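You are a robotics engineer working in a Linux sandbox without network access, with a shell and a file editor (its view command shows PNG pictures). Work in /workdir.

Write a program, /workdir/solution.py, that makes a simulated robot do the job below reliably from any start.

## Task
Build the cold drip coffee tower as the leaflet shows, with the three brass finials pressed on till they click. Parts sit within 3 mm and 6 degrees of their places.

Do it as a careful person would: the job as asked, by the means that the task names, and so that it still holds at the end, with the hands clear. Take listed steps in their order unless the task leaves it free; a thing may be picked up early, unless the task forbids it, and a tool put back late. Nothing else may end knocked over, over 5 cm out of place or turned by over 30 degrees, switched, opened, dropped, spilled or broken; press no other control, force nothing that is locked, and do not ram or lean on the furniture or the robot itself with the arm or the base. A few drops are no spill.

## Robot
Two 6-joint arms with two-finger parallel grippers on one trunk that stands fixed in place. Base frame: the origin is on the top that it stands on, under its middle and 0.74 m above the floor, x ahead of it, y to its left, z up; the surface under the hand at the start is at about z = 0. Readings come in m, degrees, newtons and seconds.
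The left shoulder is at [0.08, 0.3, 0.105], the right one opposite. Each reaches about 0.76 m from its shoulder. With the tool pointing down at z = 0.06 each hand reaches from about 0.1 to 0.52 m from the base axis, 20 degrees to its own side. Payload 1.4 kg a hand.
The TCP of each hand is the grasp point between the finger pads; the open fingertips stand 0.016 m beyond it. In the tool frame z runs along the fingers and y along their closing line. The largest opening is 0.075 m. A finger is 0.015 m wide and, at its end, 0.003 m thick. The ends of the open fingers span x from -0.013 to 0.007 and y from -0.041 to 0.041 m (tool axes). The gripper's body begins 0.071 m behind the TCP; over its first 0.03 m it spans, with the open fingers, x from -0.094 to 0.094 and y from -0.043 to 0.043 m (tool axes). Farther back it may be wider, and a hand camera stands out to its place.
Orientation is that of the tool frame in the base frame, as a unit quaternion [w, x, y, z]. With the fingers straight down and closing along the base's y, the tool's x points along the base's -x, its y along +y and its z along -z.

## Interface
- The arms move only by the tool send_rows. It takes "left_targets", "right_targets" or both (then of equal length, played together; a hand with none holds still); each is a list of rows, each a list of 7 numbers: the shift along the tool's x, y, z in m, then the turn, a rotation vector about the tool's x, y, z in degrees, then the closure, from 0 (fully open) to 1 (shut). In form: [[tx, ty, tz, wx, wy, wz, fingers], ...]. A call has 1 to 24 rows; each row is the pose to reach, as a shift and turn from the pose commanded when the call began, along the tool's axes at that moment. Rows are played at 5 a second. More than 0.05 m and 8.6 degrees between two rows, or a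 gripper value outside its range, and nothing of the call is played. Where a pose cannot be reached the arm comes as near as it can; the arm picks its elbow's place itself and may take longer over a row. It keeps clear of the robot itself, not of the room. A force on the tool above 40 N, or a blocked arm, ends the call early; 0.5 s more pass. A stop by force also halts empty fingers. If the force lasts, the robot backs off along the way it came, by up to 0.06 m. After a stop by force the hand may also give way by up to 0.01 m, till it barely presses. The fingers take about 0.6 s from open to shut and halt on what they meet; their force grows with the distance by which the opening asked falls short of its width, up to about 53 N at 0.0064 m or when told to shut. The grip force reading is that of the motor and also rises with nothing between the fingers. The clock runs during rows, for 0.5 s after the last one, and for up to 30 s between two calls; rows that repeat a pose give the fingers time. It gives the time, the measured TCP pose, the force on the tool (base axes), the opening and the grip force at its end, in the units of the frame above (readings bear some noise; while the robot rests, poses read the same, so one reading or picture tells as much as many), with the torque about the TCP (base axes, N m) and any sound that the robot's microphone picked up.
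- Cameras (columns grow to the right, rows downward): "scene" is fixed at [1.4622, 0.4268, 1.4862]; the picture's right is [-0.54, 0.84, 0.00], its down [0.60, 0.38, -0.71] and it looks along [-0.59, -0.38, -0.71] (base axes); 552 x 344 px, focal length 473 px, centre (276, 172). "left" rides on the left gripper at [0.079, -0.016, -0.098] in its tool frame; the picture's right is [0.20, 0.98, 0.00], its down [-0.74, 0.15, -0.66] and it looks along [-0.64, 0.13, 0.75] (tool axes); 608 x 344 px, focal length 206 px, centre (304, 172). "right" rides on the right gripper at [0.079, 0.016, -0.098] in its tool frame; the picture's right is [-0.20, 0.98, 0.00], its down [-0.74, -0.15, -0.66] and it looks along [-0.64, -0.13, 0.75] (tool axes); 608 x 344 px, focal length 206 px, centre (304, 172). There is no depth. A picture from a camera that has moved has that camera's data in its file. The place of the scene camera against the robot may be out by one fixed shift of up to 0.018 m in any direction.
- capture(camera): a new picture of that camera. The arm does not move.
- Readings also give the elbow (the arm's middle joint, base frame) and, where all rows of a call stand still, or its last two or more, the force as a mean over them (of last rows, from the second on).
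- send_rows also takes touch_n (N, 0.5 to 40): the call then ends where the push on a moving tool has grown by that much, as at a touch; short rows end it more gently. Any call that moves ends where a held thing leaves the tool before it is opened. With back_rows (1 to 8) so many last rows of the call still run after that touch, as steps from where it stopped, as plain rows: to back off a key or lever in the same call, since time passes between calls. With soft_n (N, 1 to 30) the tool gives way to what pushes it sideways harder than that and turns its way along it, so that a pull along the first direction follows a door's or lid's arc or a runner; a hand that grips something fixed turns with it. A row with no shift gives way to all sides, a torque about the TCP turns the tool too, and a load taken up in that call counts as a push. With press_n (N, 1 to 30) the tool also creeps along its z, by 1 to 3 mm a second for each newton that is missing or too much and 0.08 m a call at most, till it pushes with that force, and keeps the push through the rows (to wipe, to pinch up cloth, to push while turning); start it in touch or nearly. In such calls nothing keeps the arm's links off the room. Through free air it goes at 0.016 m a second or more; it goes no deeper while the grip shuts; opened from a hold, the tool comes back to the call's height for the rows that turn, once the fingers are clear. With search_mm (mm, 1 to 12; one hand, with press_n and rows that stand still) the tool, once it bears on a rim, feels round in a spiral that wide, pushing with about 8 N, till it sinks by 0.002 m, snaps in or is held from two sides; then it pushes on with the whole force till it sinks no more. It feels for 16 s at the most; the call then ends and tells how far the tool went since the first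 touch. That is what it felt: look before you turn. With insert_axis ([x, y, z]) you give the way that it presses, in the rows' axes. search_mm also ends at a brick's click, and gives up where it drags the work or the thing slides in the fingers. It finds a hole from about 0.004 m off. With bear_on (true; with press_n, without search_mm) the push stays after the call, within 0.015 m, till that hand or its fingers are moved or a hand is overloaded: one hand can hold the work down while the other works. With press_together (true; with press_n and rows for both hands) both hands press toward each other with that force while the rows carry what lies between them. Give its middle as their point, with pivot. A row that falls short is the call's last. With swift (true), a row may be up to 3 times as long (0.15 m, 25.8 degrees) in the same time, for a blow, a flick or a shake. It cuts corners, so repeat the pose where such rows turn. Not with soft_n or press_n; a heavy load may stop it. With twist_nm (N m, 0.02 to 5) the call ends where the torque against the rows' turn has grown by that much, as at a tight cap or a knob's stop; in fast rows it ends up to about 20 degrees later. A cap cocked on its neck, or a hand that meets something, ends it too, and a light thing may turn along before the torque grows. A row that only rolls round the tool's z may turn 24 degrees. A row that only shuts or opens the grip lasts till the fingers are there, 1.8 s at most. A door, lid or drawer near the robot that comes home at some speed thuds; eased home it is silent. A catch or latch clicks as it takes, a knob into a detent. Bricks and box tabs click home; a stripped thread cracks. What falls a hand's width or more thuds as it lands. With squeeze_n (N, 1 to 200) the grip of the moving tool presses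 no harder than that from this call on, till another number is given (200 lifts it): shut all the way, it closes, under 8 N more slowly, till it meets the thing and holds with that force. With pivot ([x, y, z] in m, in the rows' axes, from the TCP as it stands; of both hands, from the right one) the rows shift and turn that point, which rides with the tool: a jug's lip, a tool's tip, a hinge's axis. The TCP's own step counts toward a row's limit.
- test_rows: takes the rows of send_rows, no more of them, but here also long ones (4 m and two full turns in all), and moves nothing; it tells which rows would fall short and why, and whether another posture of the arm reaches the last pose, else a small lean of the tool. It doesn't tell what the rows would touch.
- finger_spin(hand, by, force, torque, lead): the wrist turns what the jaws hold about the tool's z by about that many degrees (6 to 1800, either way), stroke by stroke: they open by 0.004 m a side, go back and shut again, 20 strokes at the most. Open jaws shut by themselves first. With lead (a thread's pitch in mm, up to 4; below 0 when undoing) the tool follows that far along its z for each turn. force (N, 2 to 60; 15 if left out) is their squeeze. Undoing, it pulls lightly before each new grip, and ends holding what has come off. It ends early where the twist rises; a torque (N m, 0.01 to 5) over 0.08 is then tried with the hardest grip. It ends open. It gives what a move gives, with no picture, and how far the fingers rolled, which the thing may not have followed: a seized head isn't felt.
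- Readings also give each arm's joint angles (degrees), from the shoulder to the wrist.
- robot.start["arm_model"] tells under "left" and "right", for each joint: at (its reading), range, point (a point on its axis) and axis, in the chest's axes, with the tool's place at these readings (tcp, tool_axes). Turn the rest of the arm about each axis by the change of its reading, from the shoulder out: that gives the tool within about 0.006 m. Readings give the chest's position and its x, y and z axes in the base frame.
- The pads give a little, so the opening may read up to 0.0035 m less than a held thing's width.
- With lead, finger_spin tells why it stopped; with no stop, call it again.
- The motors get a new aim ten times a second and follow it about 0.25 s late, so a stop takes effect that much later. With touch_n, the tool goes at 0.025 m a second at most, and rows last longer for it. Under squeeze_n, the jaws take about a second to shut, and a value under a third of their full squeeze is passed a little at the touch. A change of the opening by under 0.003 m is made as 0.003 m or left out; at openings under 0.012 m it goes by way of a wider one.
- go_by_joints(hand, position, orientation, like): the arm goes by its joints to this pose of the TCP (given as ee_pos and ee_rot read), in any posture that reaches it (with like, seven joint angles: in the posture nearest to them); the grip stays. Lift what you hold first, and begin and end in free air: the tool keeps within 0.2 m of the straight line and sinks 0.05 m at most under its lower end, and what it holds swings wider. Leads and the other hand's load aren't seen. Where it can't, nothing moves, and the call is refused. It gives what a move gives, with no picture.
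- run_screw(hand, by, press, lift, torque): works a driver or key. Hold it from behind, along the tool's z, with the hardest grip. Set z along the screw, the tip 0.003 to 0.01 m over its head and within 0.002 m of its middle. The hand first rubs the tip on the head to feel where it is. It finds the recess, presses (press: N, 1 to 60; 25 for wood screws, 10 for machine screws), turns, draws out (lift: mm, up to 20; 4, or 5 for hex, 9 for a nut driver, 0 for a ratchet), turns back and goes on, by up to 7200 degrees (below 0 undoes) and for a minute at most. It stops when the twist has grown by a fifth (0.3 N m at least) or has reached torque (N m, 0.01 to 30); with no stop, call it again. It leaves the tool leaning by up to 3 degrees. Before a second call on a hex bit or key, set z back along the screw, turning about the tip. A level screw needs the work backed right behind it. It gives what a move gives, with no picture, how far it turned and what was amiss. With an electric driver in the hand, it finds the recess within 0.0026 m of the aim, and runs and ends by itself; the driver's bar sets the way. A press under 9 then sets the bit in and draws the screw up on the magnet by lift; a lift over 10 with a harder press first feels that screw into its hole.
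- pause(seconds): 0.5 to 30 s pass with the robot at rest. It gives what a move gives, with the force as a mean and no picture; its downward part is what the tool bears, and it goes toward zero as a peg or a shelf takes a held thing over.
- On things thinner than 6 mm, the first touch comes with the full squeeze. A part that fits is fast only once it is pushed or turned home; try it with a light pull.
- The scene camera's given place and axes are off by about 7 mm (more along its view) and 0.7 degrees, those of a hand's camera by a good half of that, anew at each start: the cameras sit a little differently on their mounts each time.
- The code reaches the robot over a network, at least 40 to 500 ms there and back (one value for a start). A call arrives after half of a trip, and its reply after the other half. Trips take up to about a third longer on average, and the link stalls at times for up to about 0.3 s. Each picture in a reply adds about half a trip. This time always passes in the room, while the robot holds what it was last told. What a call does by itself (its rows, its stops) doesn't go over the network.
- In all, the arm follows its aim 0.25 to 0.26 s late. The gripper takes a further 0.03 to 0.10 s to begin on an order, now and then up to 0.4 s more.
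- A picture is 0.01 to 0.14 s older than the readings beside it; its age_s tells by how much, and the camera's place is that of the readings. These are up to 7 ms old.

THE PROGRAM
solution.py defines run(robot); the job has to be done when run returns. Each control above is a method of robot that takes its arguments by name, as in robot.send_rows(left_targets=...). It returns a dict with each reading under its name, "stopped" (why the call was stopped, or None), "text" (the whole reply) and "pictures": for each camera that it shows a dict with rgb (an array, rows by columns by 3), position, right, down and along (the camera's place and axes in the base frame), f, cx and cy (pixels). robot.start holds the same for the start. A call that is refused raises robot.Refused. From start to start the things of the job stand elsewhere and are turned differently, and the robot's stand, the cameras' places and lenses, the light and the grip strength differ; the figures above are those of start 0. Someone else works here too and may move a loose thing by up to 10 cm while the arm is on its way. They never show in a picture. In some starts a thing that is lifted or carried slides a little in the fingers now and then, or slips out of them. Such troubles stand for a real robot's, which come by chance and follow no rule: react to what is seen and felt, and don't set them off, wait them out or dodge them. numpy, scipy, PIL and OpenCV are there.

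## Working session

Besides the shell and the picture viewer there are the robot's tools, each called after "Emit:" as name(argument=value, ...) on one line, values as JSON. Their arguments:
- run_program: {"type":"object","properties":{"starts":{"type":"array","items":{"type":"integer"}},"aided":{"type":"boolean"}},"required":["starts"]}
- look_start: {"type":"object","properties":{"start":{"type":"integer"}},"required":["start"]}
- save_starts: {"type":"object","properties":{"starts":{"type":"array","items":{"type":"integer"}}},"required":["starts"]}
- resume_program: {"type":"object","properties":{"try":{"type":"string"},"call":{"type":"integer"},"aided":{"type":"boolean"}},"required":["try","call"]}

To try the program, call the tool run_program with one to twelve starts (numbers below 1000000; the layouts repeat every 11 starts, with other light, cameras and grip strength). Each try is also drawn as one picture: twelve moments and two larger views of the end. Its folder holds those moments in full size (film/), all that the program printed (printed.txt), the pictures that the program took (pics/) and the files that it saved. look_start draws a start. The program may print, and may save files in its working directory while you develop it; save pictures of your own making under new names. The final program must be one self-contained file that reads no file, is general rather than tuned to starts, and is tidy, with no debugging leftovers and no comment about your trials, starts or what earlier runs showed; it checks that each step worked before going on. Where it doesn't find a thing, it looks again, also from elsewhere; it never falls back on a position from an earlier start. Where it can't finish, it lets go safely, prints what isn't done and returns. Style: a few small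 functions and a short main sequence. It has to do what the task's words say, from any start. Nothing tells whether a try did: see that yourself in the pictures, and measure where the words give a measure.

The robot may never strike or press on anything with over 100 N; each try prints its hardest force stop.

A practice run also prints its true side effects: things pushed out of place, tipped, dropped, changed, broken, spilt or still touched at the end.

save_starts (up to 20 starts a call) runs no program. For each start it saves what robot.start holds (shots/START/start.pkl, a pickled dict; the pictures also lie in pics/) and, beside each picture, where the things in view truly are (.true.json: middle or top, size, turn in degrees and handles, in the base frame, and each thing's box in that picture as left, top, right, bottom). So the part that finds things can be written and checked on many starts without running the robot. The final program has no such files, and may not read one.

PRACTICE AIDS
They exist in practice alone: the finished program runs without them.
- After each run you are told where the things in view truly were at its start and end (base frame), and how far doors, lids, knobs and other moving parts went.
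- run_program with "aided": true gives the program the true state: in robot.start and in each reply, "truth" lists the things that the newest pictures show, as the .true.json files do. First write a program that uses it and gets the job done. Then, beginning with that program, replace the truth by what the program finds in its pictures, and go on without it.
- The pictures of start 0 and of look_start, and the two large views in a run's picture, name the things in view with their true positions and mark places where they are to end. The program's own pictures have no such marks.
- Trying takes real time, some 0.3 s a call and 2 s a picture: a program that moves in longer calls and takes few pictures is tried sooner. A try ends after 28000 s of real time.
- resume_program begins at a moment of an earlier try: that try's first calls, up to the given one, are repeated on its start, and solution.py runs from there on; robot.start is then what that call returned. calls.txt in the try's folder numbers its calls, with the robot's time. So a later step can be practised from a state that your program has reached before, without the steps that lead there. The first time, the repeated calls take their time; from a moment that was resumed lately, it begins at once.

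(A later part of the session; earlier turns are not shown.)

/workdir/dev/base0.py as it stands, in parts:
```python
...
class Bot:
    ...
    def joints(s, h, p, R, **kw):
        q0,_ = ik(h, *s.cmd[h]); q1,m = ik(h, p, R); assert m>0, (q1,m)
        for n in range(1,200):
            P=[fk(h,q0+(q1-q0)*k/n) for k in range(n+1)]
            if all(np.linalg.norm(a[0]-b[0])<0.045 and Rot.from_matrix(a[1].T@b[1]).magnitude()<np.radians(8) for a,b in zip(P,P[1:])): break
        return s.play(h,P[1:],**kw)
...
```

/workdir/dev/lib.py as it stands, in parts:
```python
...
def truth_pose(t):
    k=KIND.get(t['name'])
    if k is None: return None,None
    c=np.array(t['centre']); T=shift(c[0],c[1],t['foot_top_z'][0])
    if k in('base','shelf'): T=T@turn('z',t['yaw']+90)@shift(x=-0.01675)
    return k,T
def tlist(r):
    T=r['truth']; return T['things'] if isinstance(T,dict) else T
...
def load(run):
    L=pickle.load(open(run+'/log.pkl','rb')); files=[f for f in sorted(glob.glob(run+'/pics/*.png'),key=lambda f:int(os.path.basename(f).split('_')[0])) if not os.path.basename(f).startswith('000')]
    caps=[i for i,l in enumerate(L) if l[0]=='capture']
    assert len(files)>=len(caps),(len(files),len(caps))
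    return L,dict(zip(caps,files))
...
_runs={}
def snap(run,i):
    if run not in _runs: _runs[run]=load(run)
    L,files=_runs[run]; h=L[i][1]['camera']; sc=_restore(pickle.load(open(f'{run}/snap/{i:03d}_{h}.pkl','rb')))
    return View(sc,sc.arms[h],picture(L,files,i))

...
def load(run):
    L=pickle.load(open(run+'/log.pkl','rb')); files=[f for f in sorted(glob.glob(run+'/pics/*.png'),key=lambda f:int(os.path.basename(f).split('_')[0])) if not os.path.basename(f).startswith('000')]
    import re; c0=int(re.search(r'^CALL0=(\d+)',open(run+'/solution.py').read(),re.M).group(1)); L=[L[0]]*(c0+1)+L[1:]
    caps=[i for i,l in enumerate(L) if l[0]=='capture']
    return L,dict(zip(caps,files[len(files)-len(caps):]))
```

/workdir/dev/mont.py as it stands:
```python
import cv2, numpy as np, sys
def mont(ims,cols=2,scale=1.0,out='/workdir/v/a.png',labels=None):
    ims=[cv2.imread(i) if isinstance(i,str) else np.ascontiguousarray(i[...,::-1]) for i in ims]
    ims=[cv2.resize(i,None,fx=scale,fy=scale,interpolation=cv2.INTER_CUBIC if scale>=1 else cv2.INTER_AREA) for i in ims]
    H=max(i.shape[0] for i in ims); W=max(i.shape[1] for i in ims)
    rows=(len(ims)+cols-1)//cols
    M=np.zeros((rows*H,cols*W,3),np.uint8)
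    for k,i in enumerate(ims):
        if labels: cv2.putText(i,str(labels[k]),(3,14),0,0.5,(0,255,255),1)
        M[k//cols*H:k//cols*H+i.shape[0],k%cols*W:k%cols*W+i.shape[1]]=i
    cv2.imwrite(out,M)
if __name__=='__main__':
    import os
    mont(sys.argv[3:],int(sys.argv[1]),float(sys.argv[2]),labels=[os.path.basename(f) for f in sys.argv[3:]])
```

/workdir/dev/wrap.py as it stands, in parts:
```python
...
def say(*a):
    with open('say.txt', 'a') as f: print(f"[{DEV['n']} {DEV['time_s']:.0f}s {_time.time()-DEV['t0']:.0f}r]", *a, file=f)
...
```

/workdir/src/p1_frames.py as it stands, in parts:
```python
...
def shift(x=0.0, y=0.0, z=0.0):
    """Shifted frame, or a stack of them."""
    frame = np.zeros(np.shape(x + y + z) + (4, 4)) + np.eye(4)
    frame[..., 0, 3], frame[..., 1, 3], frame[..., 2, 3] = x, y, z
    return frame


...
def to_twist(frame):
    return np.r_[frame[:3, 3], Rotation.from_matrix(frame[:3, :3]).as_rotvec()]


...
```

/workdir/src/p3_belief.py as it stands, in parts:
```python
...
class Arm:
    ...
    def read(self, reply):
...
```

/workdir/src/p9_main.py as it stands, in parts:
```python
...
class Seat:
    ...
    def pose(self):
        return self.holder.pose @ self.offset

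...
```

```bash
cd /workdir; export OMP_NUM_THREADS=1 OPENBLAS_NUM_THREADS=1; cat > /tmp/h.py <<'E'
exec(open('/workdir/dev/lib.py').read())
import re
res=pickle.load(open('/tmp/kreg.pkl','rb'))
for name in sys.argv[1:]:
  run='runs/'+name; T=open(run+'/say.txt').read(); p,R=res['old',name,'right']; M={r[2]['i']:r for r in R}; print(name,'mount',(p[24:]*1000).round(1))
  for k,xyz,i in re.findall(r'choose ([a-z ]+) \[[^\]]*\] \[([^\]]*)\].*\n(?:.*\n)*?\[(\d+) \S+ \S+\] pick',T):
    i=int(i); v=snap(run,i); sc=v.scene; a=sc.arms['right']; L=_runs[run][0]
    if i not in M: continue
    o=M[i][2]; A=shift(*o['cam0'][:3,3]); e=to_twist(inv(A)@a.camera.pose@inv(o['cam'])@A)*1000
    TT=[truth_pose(t) for t in tlist(L[i][2])]; errs=[]
    for t in sc.things:
        c=[P for kk,P in TT if kk==t.kind and t.known and norm(P[:3,3]-t.pose[:3,3])<0.025]
        if c and norm(t.pose[:2,3]-a.pose[:2,3])<0.13: errs.append(t.pose[:3,3]-c[0][:3,3])
    print(i,k[:6],a.joints.round(),'cam err',e.round(),'things err',(np.mean(errs,0)*1000).round() if errs else '', 'mount',(sc.belief.mean[a.camera.slot]*1000).round(),'S',(sc.belief.mean[a.stand][:5]*1000).round(),sc.belief.mean[a.errors][:6].round(1))
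E
python3 /tmp/h.py 024_start23 024_start25
```

```text
024_start23 mount [ 2.8  4.  -3.5  0.2  1.4  0.8]
52 drip d [14. 20. 94. 48. 90. -1.] cam err [ 1. -0.  0. -3. 13.  6.] things err [ 2. -2.  0.] mount [-1.  2.  1.  6. -4.  5.] S [27. -1. -0. 11.  9.] [ 0.5 -0.5 -0.8  4.6  0.   0.4]
77 carafe [ 42.  -5. 108.  50.  90.  -2.] cam err [ 4.  1. -4.  4. -5.  5.] things err [ 4. -1.  0.] mount [-0.  2.  1.  4. -4.  3.] S [27. -1. -2. 11.  9.] [ 0.5 -0.2 -0.9  5.3 -0.1  0.3]
117 funnel [ 60. -16. 132.  37.  90.   0.] cam err [ 3.  1. -3.  3. -2. -4.] things err [ 5. -2.  0.] mount [-0.  3.  1.  3. -4.  2.] S [28. -1. -1. 11.  7.] [ 0.6 -0.3 -1.   5.   0.   0.4]
143 pale p [-69.  16.  63.  80.  68. -60.] cam err [ 6.  0. -0. -8. -3.  5.] things err [13. -9.  0.] mount [-0.  3.  1.  2. -4.  1.] S [28. -1. -2. 11.  8.] [ 0.5 -0.4 -0.9  5.1  0.   0.4]
176 pale p [-75.  13.  68.  82. 114.  79.] cam err [ 1.  3.  0.  4.  1. -5.] things err [ 7.  0. -0.] mount [-0.  3.  1.  2. -4.  0.] S [28.  0. -2. 12. 10.] [ 0.4 -0.6 -0.8  5.4  0.   0.2]
195 pale p [-61.  52.  40.  77. 104.  21.] cam err [ 0. -1.  3.  1. 12. -0.] things err [ 5.  3. -1.] mount [-0.  3.  1.  2. -3.  0.] S [29.  0. -2. 12.  9.] [ 0.4 -0.6 -0.8  5.4  0.1  0.3]
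222 pale p [-84.   0.  83.  62.  89.  -2.] cam err [ 8.  0. -0. -3. -1. -7.] things err [13. -2. -1.] mount [-0.  3.  1.  2. -4.  0.] S [29.  0. -1. 13.  9.] [ 0.5 -0.6 -0.9  5.3  0.1  0.4]
251 pale p [-74.   3.  81.  63.  86.  -7.] cam err [  3.   0.  -2. -15.   1.   9.] things err [14. -1. -1.] mount [-1.  3.  1.  1. -4.  0.] S [28.  0. -2. 14.  9.] [ 0.6 -0.6 -1.1  5.4  0.2  0.6]
285 shelf [-47. -24. 139.  37. 107.  38.] cam err [  4.  -1.  -6. -13.  -2.   4.] things err [5. 2. 0.] mount [-1.  3.  1.  1. -4. -0.] S [28. -0. -2. 14. 10.] [ 0.7 -0.6 -0.9  5.5  0.3  0.7]
316 coffee [40. 19. 85. 35. 88. -4.] cam err [  3.   3.  -2.   6. -21.  -3.] things err [ 2. -2.  0.] mount [-1.  3.  1.  1. -4. -1.] S [28. -0. -2. 14.  9.] [ 0.7 -0.6 -0.6  5.6  0.3  0.7]
410 dark p [-55.  16.  71.  68. 130.  65.] cam err [ 3. -2. -2. -4. -2. -4.] things err [10. -5. -2.] mount [-1.  3.  1.  1. -2. -1.] S [28. -1. -0. 15.  9.] [ 0.7 -0.7 -0.6  5.   0.3  0.7]
440 dark p [-65.  18.  67.  75. 123.  68.] cam err [ 5. -1. -2. -5.  2. -5.] things err [13. -2. -2.] mount [-1.  3.  1.  1. -2. -1.] S [28. -2. -1. 15.  9.] [ 0.9 -0.6 -0.6  5.   0.3  0.6]
024_start25 mount [-1.   0.   5.8  0.4 -5.8  0.6]
58 drip d [19. 25. 90. 59. 90.  2.] cam err [ 3. -2.  0. -1.  7. 13.] things err [-3. -0.  0.] mount [  3.  -1.  -5.  -9.  -1. -10.] S [-19.  -4.  -1. -12.  13.] [ 0.1 -0.4 -0.4 -5.8  0.2  2.5]
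95 carafe [ 40.   1. 104.  58.  88.  -8.] cam err [ 0.  2. -3.  9. -7.  8.] things err [ 1. -1.  0.] mount [ 3. -1. -5. -8.  0. -8.] S [-19.  -3.  -2. -10.  13.] [ 0.1 -0.4 -0.6 -5.3  0.5  2.8]
125 funnel [ 55. -17. 134.  47.  93.   7.] cam err [ 2.  1. -2.  1.  9. 11.] things err [0. 0. 0.] mount [ 3. -1. -5. -8.  1. -8.] S [-19.  -3.  -0. -10.  13.] [ 0.2 -0.5 -0.1 -5.5  0.5  2.8]
151 pale p [-47.  35.  41.  84.  78. -28.] cam err [  3.   3.   6. -32.   9.  -2.] things err [12. -5.  0.] mount [ 4. -1. -5. -8.  0. -8.] S [-18.  -3.   2.  -8.  12.] [ 0.3 -0.7  0.4 -5.9  0.6  2.9]
185 pale p [-58.  13.  72.  78.  74. -38.] cam err [  3.   3.   3. -27.  14.   2.] things err [ 5.  2. -0.] mount [ 4. -1. -6. -8. -0. -8.] S [-18.  -2.   2.  -4.   9.] [ 0.3 -0.8  0.2 -5.7  0.6  2.8]
215 pale p [-48.  19.  64.  76.  96.  12.] cam err [  1.   1.  -0. -18.  11.  -0.] things err [ 5.  2. -1.] mount [ 4. -1. -6. -7. -1. -8.] S [-17.  -2.   2.  -4.   6.] [ 0.3 -0.5  0.1 -5.6  0.6  2.8]
243 shelf [-54. -11. 133.  38.  80. -25.] cam err [  1.   0.  -1. -18.   1.  -1.] things err [3. 1. 0.] mount [ 4. -1. -6. -7. -1. -8.] S [-17.  -2.   2.  -3.   5.] [ 0.3 -0.5  0.2 -5.6  0.6  2.8]
272 coffee [45. 25. 77. 46. 90. -2.] cam err [ 1.  2. -4.  3. -8. 14.] things err [-1. -2.  0.] mount [ 4. -1. -6. -7. -1. -8.] S [-17.  -3.   2.  -4.   3.] [ 0.3 -0.3  0.1 -5.6  0.5  2.8]
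298 filter [ 53.   3. 115.  25.  94.   4.] cam err [ 3.  3. -3.  2.  4.  0.] things err [-0. -2.  0.] mount [ 4. -1. -6. -7. -1. -8.] S [-17.  -3.   2.  -4.   3.] [ 0.3 -0.3  0.1 -5.7  0.5  2.8]
340 spread [ 61.  13. 107.  62.  54. -91.] cam err [ 1.  3.  3. -4. -8. 28.] things err [ 1. -3.  0.] mount [ 4. -1. -6. -7. -0. -8.] S [-17.  -3.   3.  -3.   3.] [ 0.3 -0.4  0.1 -5.8  0.6  2.8]
372 dark p [-69.  17.  73.  72.  53. -61.] cam err [  2.   2.   4. -24.   8.  -2.] things err [ 3.  1. -1.] mount [ 4. -1. -6. -7.  1. -8.] S [-18.  -3.   3.  -3.   4.] [ 0.3 -0.4  0.2 -5.8  0.5  2.8]
399 dark p [-60.   4.  97.  35.  71. -20.] cam err [  3.  -1.  -0. -15.   7.  -3.] things err [ 3.  1. -1.] mount [ 4. -1. -6. -7.  1. -8.] S [-17.  -3.   3.  -3.   2.] [ 0.3 -0.3  0.3 -5.9  0.6  2.8]
```

```bash
cd /workdir; ls; wc -l src/*; cat src/p1_frames.py src/p2_shapes.py
```

```text
__pycache__
dev
pics
runs
say.txt
shots
solution.py
src
start0
v
  154 src/p1_frames.py
  172 src/p2_shapes.py
  200 src/p3_belief.py
  227 src/p4_vision.py
  196 src/p5_scene.py
   99 src/p6_motion.py
  207 src/p7_finding.py
  357 src/p8_skills.py
  143 src/p9_main.py
 1755 total
"""Builds the cold drip coffee tower with the right hand while the left hand's camera looks on.

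The parts are known by their shapes. Their outlines are fitted to the hand cameras' pictures, and one
Kalman filter keeps the places of all parts together with the errors of the arms and cameras.
Lengths are in metres and angles in degrees unless a name or comment says otherwise.
"""
import collections
import contextlib
import functools
import itertools

import cv2
import numpy as np
from numpy.linalg import inv, norm
from scipy.spatial import ConvexHull
from scipy.spatial.transform import Rotation

MM = 0.001
RANDOM = np.random.default_rng(0)


class Trouble(Exception):
    """A step did not work."""


class Unreachable(Trouble):
    """The arm cannot get there, and has not moved."""


# ---------------------------------------------------------------- frames

def shift(x=0.0, y=0.0, z=0.0):
    """Shifted frame, or a stack of them."""
    frame = np.zeros(np.shape(x + y + z) + (4, 4)) + np.eye(4)
    frame[..., 0, 3], frame[..., 1, 3], frame[..., 2, 3] = x, y, z
    return frame


def turn(axis, angle):
    """Frame, or stack of frames, turned about 'x', 'y' or 'z'."""
    i, j = {'x': (1, 2), 'y': (2, 0), 'z': (0, 1)}[axis]
    frame = np.zeros(np.shape(angle) + (4, 4)) + np.eye(4)
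    frame[..., i, i] = frame[..., j, j] = np.cos(np.radians(angle))
    frame[..., j, i] = np.sin(np.radians(angle))
    frame[..., i, j] = -frame[..., j, i]
    return frame


def from_twist(twist):
    """Frame of a shift and a rotation vector in radians."""
    frame = shift(*twist[:3])
    frame[:3, :3] = cv2.Rodrigues(np.array(twist[3:], float))[0]
    return frame


def to_twist(frame):
    return np.r_[frame[:3, 3], Rotation.from_matrix(frame[:3, :3]).as_rotvec()]


def adjoint(frame):
    """Takes a small twist about a frame to the same twist about the origin."""
    matrix = np.kron(np.eye(2), frame[:3, :3])
    matrix[:3, 3:] = np.cross(frame[:3, 3], frame[:3, :3].T).T
    return matrix


def carry(frame, points):
    return points @ np.swapaxes(frame[..., :3, :3], -1, -2) + frame[..., None, :3, 3]


def unit(vectors):
    return vectors / (norm(vectors, axis=-1, keepdims=True) + 1e-12)


def lean(frame):
    """Angle between a frame's z axis and the vertical."""
    return np.degrees(np.arccos(np.clip(frame[2, 2], -1, 1)))


def apart(frame, goal):
    """One length for how far a frame is shifted and turned from another."""
    off = inv(goal) @ frame
    return max(norm(off[:3, 3] * [1, 1, 0.7]), 0.04 * norm(to_twist(off)[3:]))


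def spread(across, up, tilt, spin):
    """Standard deviations of a twist, from millimetres and degrees."""
    return np.r_[across * MM, across * MM, up * MM, np.radians([tilt, tilt, spin])]


def pointing(heading, tilt):
    """Tool tilted from straight down toward a heading, jaws level and the camera on the low side."""
    return turn('z', heading) @ turn('y', 180 - tilt)


# ---------------------------------------------------------------- kinematics

JOINTS = [('z', shift(0.06, -0.3, 0.105)), ('y', shift(x=0.02)), ('y', shift(z=0.264)),
          ('y', shift(-0.06, 0, 0.245)), ('x', shift(z=0.074)), ('y', shift())]
SHOULDER = JOINTS[0][1][:2, 3]
FLANGE = turn('x', -90) @ shift(0.044, 0, 0.1664)
LIMITS = np.array([[-148, -88, 2, -88, 12, -118], [173, 118, 175, 88, 168, 118]])
STIFFNESS = np.radians([80, 80, 80, 10, 10, 10])  # N m per degree
MIRROR = {'right': np.eye(4), 'left': np.diag([1.0, -1, 1, 1])}


def forward(hand, joints):
    """Frames of the six links and of the tool, for one posture or a stack of them."""
    frames = [np.eye(4)]
    for (axis, offset), angle in zip(JOINTS, np.asarray(joints).T):
        frames.append(frames[-1] @ offset @ turn(axis, angle))
    return [MIRROR[hand] @ frame @ MIRROR[hand] for frame in frames[1:] + [frames[-1] @ FLANGE]]


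def inverse(hand, tool):
    """Elbow-up joint angles for a tool frame or a stack of them; NaN where there are none."""
    wrist = inv(JOINTS[0][1]) @ MIRROR[hand] @ tool @ MIRROR[hand] @ inv(FLANGE)
    heading = np.degrees(np.arctan2(wrist[..., 1, 3], wrist[..., 0, 3]))
    wrist = turn('z', -heading) @ wrist
    pitch = (np.arctan2(wrist[..., 0, 1], wrist[..., 2, 1]) + np.pi / 2) % (2 * np.pi) - np.pi / 2
    out = wrist[..., 0, 3] - 0.02 - 0.074 * np.sin(pitch)
    up = wrist[..., 2, 3] - 0.074 * np.cos(pitch)
    upper, fore = 0.264, np.hypot(0.06, 0.245)
    cosine = (out ** 2 + up ** 2 - upper ** 2 - fore ** 2) / (2 * upper * fore)
    bend = np.arccos(np.where(abs(cosine) < 0.98, cosine, np.nan))
    shoulder = np.arctan2(out, up) - np.arctan2(fore * np.sin(bend), upper + fore * np.cos(bend))
    elbow = bend + np.arctan2(0.06, 0.245)
    return np.degrees(np.stack([np.radians(heading), shoulder, elbow, pitch - shoulder - elbow,
                                np.arccos(np.clip(wrist[..., 1, 1], -1, 1)),
                                np.arctan2(wrist[..., 1, 0], -wrist[..., 1, 2])], -1))


def overhang(joints):
    """How far the wrist stands out from the shoulder's axis."""
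    upper, fore, wrist = np.radians(np.moveaxis(np.cumsum(joints[..., 1:4], axis=-1), -1, 0))
    return 0.02 + 0.264 * np.sin(upper) + 0.245 * np.sin(fore) - 0.06 * np.cos(fore) + 0.074 * np.sin(wrist)


def joint_twists(hand, frames):
    """The twist about the origin that one radian of each joint gives the tool, as columns."""
    axes = np.array([frame[:3, 'xyz'.index(axis)] * (1 if axis == 'y' else MIRROR[hand][1, 1])
                     for (axis, _), frame in zip(JOINTS, frames)])
    return np.c_[np.cross([frame[:3, 3] for frame in frames[:6]], axes), axes].T


def gravity_torques(hand, joints):
    frames = forward(hand, joints)
    twists, at = joint_twists(hand, frames), [frame[:3, 3] for frame in frames]
    masses = [(2, 1.4, (at[1] + at[2]) / 2), (3, 1.0, (at[2] + at[3]) / 2), (4, 0.85, at[4]),
              (6, 0.8, (frames[6] @ [-0.04, 0, -0.1, 1])[:3])]
    return sum((np.arange(6) < moved_by) * (np.array([0, 0, -1, -y, x, 0]) @ twists) * 9.81 * mass
               for moved_by, mass, (x, y, _) in masses)


# ---------------------------------------------------------------- shapes

class Piece:
    """A convex solid of one material."""

    def __init__(self, material, points):
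        hull = ConvexHull(points)
        self.material, self.facets, self.corners = material, hull.equations, points[hull.vertices]
        self.planes = self.facets[np.unique(self.facets.round(6), axis=0, return_index=True)[1]]
        self.triangles = points[hull.simplices]
        self.middle = (points.min(0) + points.max(0)) / 2
        self.radius = norm(points - self.middle, axis=1).max()
        self.thickness = max((-(self.corners @ self.planes[:, :3].T + self.planes[:, 3]).min(0)).min(), 0.002)
        facet, corner = np.nonzero(hull.neighbors > np.arange(len(self.facets))[:, None])
        self.sides = np.stack([facet, hull.neighbors[facet, corner]])
        self.ends = np.stack([points[hull.simplices[facet, (corner + k) % 3]] for k in (1, 2)])

    def outline(self, eye):
        """Ends of the edges that bound the piece as seen from the eye, and a point inside each."""
        facing = self.facets @ np.r_[eye, 1] > 0
        start, end = self.ends[:, facing[self.sides[0]] != facing[self.sides[1]]]
        return start, end, self.corners.mean(0) + 0 * start

    def entry(self, eye, rays):
        """How far along each unit ray the piece is met; infinity where it is missed."""
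        depth = np.full(len(rays), np.inf)
        along = rays @ (self.middle - eye)
        near = (along > -self.radius) & (norm(self.middle - eye) ** 2 - along ** 2 < self.radius ** 2)
        if near.any():
            rate = rays[near] @ self.planes[:, :3].T + 1e-12
            cut = -(self.planes @ np.r_[eye, 1]) / rate
            enter, leave = np.where(rate < 0, cut, 0).max(1), np.where(rate > 0, cut, np.inf).min(1)
            depth[near] = np.where((0 < enter) & (enter < leave), enter, np.inf)
        return depth

    def scatter(self, count):
        return (RANDOM.dirichlet(np.ones(3), (len(self.triangles), count // len(self.triangles) + 1))
                @ self.triangles).reshape(-1, 3)

    def distance(self, points):
        """Never more than the distance of each point from the piece; below zero inside."""
        return (points @ self.planes[:, :3].T + self.planes[:, 3]).max(-1)


class Rim:
    """The edge of a round hole in a top face, with the material outside it."""

    def __init__(self, material, radius, z, x=0.0, y=0.0, thickness=0.006):
        self.material, self.thickness, self.middle = material, thickness, np.array([x, y, z])
        self.corners = ring(radius, z) + [x, y, 0]

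    def outline(self, eye):
        start = self.corners if unit(eye - self.middle)[2] > 0.25 else self.corners[:0]
        return start, np.roll(start, 1, 0), 2 * start - self.middle


class Shape:
    """Convex pieces, the rims of their holes, and dots all over their surface."""

    def __init__(self, pieces, rims=(), spacing=0.008):
        self.pieces, self.rims = pieces, list(rims)
        self.corners = np.concatenate([piece.corners for piece in pieces])
        self.low, self.high = self.corners.min(0), self.corners.max(0)
        self.middle = (self.low + self.high) / 2
        self.radius = norm(self.corners - self.middle, axis=1).max()
        shares = np.linspace(0, 1, 30)[:, None, None]
        dots = [self.corners] + [(piece.ends[0] + shares * (piece.ends[1] - piece.ends[0])).reshape(-1, 3)
                                 for piece in pieces]
        dots = np.concatenate(dots + [piece.scatter(3000) for piece in pieces])
        self.dots = dots[np.unique((dots - self.low) // spacing, axis=0, return_index=True)[1]]

    def box_distance(self, points):
        return norm(np.maximum(abs(points - self.middle) - (self.high - self.low) / 2, 0), axis=-1)

    def distance(self, points, reach=0.03):
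        """Never more than the distance of each point from the shape; rough beyond the reach, below zero inside."""
        distance = self.box_distance(points)
        near = distance < reach
        if near.any():
            exact = np.min([piece.distance(points[near]) for piece in self.pieces], axis=0)
            distance[near] = np.where(distance[near] > 0, np.maximum(exact, distance[near]), exact)
        return distance


def ring(radius, z, sides=32):
    angles = np.arange(sides) * 2 * np.pi / sides
    return np.c_[radius * np.cos(angles), radius * np.sin(angles), np.full(sides, z)]


def lathe(material, *profile):
    """A turned piece from (radius, height) pairs in millimetres."""
    sides = 32 if max(radius for radius, _ in profile) > 12 else 20
    return Piece(material, np.concatenate([ring(radius, z, sides) for radius, z in profile]) * MM)


def block(material, *boxes):
    """The hull of boxes, each given as ranges of x, y and z in millimetres."""
    return Piece(material, np.array([c for box in boxes for c in itertools.product(*box)], float) * MM)


def plate(corner, middle, *layers):
    """A rounded triangle with a hole in each corner and a wide one in the middle, in layers of material and heights."""
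    arcs = [hole @ turn('z', angle) @ shift(x=corner) for hole in HOLES for angle in range(-60, 61, 24)]
    pieces = [Piece(material, np.array([[*arc[:2, 3], z] for arc in arcs for z in heights])) for material, *heights in layers]
    top = layers[-1][-1]
    return Shape(pieces, [Rim('walnut', 0.0058, top, *hole[:2, 3]) for hole in HOLES] + [Rim('walnut', middle, top)])


@functools.lru_cache(maxsize=None)
def jaws(opening):
    """Both fingers in the tool's frame."""
    pieces = []
    for side in (-1, 1):
        tip, neck, shoulder, root = [(x, side * (opening / 2 / MM + np.array(y)), (z,)) for x, y, z in FINGER]
        pieces += [block('hand', tip, neck), block('hand', neck, shoulder, root)]
    return Shape(pieces, spacing=0.007)


def limb(*balls):
    """The hull of balls, each given as x, y, z and radius in millimetres."""
    sphere = unit(np.array([c for c in itertools.product((-1, 0, 1), repeat=3) if any(c)], float))
    return Piece('hand', np.concatenate([np.array(ball[:3]) + ball[3] * sphere for ball in balls]) * MM)


def hinge(half_width, *discs):
    """The hull of level cylinders, each given as x, z and radius in millimetres."""
    return Piece('hand', np.concatenate([ring(radius, y, 12)[:, [0, 2, 1]] + [x, 0, z]
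                                         for x, z, radius in discs for y in (-half_width, half_width)]) * MM)


FINGER = [((-4.3, 6.3), (0, 3), 16), ((-22.7, 6.1), (0, 6.3), -6.5), ((-53, 6.3), (4.3, 22.9), -47.5),
          ((-72.2, 5), (4.5, 24.5), -54.4)]
HOLES = [turn('z', angle) @ shift(x=0.067) for angle in (0, 120, 240)]
SHAPES = {
    'base': plate(0.0277, 0.042, ('rubber', 0, 0.006), ('walnut', 0.006, 0.024)),
    'shelf': plate(0.0215, 0.0205, ('walnut', 0, 0.012)),
    'rack': Shape([block('oak', ((-99, 99), (-73, 73), (0, 22)))]),
    'leaflet': Shape([block('paper', ((-1, 0), (-208, 208), (0,)), ((-145, -144), (-208, 208), (269,))),
                      block('faint', ((-195, -5), (-204, 204), (0,)), ((-148,), (-204, 204), (262,)))], spacing=0.03),
    'drip dish': Shape([lathe('faint', (40.5, 0), (40.5, 15.5)), lathe('steel', (40.5, 15.5), (40.5, 16))]),
    'carafe': Shape([lathe('glass', (31, 0), (35, 4.5), (35, 54.7), (22.7, 77.6)),
                     lathe('glass', (22.7, 77.6), (22.9, 88))]),
    'funnel': Shape([lathe('faint', (15.5, 0), (19, 8.2)), lathe('white', (26, 8.2), (26, 24))]),
    'pale post': Shape([lathe('brass', (5, 0), (5, 14)), lathe('oak', (9, 14), (9, 139)),
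                        lathe('brass', (5, 139), (5, 162), (3, 165))]),
    'coffee cylinder': Shape([lathe('glass', (19.5, 0), (19.5, 20)), lathe('glass', (28, 20), (28, 95))]),
    'filter': Shape([lathe('faint', (24.5, 0), (24.5, 4)), lathe('steel', (24.5, 4), (24.5, 4.5)),
                     lathe('faint', (2, 4.5), (2, 48.5)), lathe('black', (6, 48.5), (6, 62))]),
    'spreader': Shape([lathe('faint', (23, 0), (24.3, 5.6)), lathe('red', (28, 5.6), (28, 19))]),
    'dark post': Shape([lathe('ebony', (9, 0), (9, 115)), lathe('brass', (5, 115), (5, 134), (3, 137))]),
    'finial': Shape([lathe('brass', (9.7, 0), (10.5, 18), (9.4, 22), (5.5, 26), (2, 27.2))]),
    'globe': Shape([lathe('glass', (19.6, 0), (19.6, 16)),
                    lathe('glass', (22, 16), (32.5, 24), (38.9, 34), (41.5, 47.7), (40, 58), (36.1, 70), (24.2, 84.7)),
                    lathe('glass', (24.2, 84.7), (24.3, 98))]),
    'lid': Shape([lathe('black', (20, 0), (21.8, 2), (21.8, 6)), lathe('black', (27, 6), (27, 17))],
                 [Rim('black', 0.004, 0.017)]),
    'needle': Shape([lathe('steel', (0.5, 0), (2.9, 7), (2.9, 104)), lathe('brass', (9.6, 104), (9.6, 119), (5, 122))]),
}
# The right arm's links, each with the number of the frame that it rides on.
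LINKS = [
    (1, Shape([hinge(46, (0, 0, 36), (0, 264, 36))], spacing=0.02)),
    (2, Shape([hinge(50, (0, 0, 38), (-72, 0, 22), (-60, 20, 30)), hinge(40, (-60, 20, 32), (-60, 245, 35))], spacing=0.015)),
    (3, Shape([limb((0, 0, 0, 44), (-60, 0, 74, 44)), limb((-60, 0, 74, 40), (0, 0, 74, 40))], spacing=0.02)),
    (6, Shape([block('hand', ((-92, 4), (-62, 62), (-88, -56))), limb((-44, 0, -100, 34), (-44, 0, -170, 34))],
              spacing=0.012)),
    (6, Shape([limb((87, 18, -107, 21)), limb((87, 18, -112, 9), (-15, 0, -125, 12))], spacing=0.01)),
]
POLE = Shape([lathe('hand', (52, 0), (52, 65)), lathe('hand', (24, 65), (24, 900))], spacing=0.1)
STAND = Shape([block('hand', ((22, 102), (-402, -198), (0, 8))), limb((60, -300, 0, 52), (60, -300, 100, 56))],
              spacing=0.1)
```

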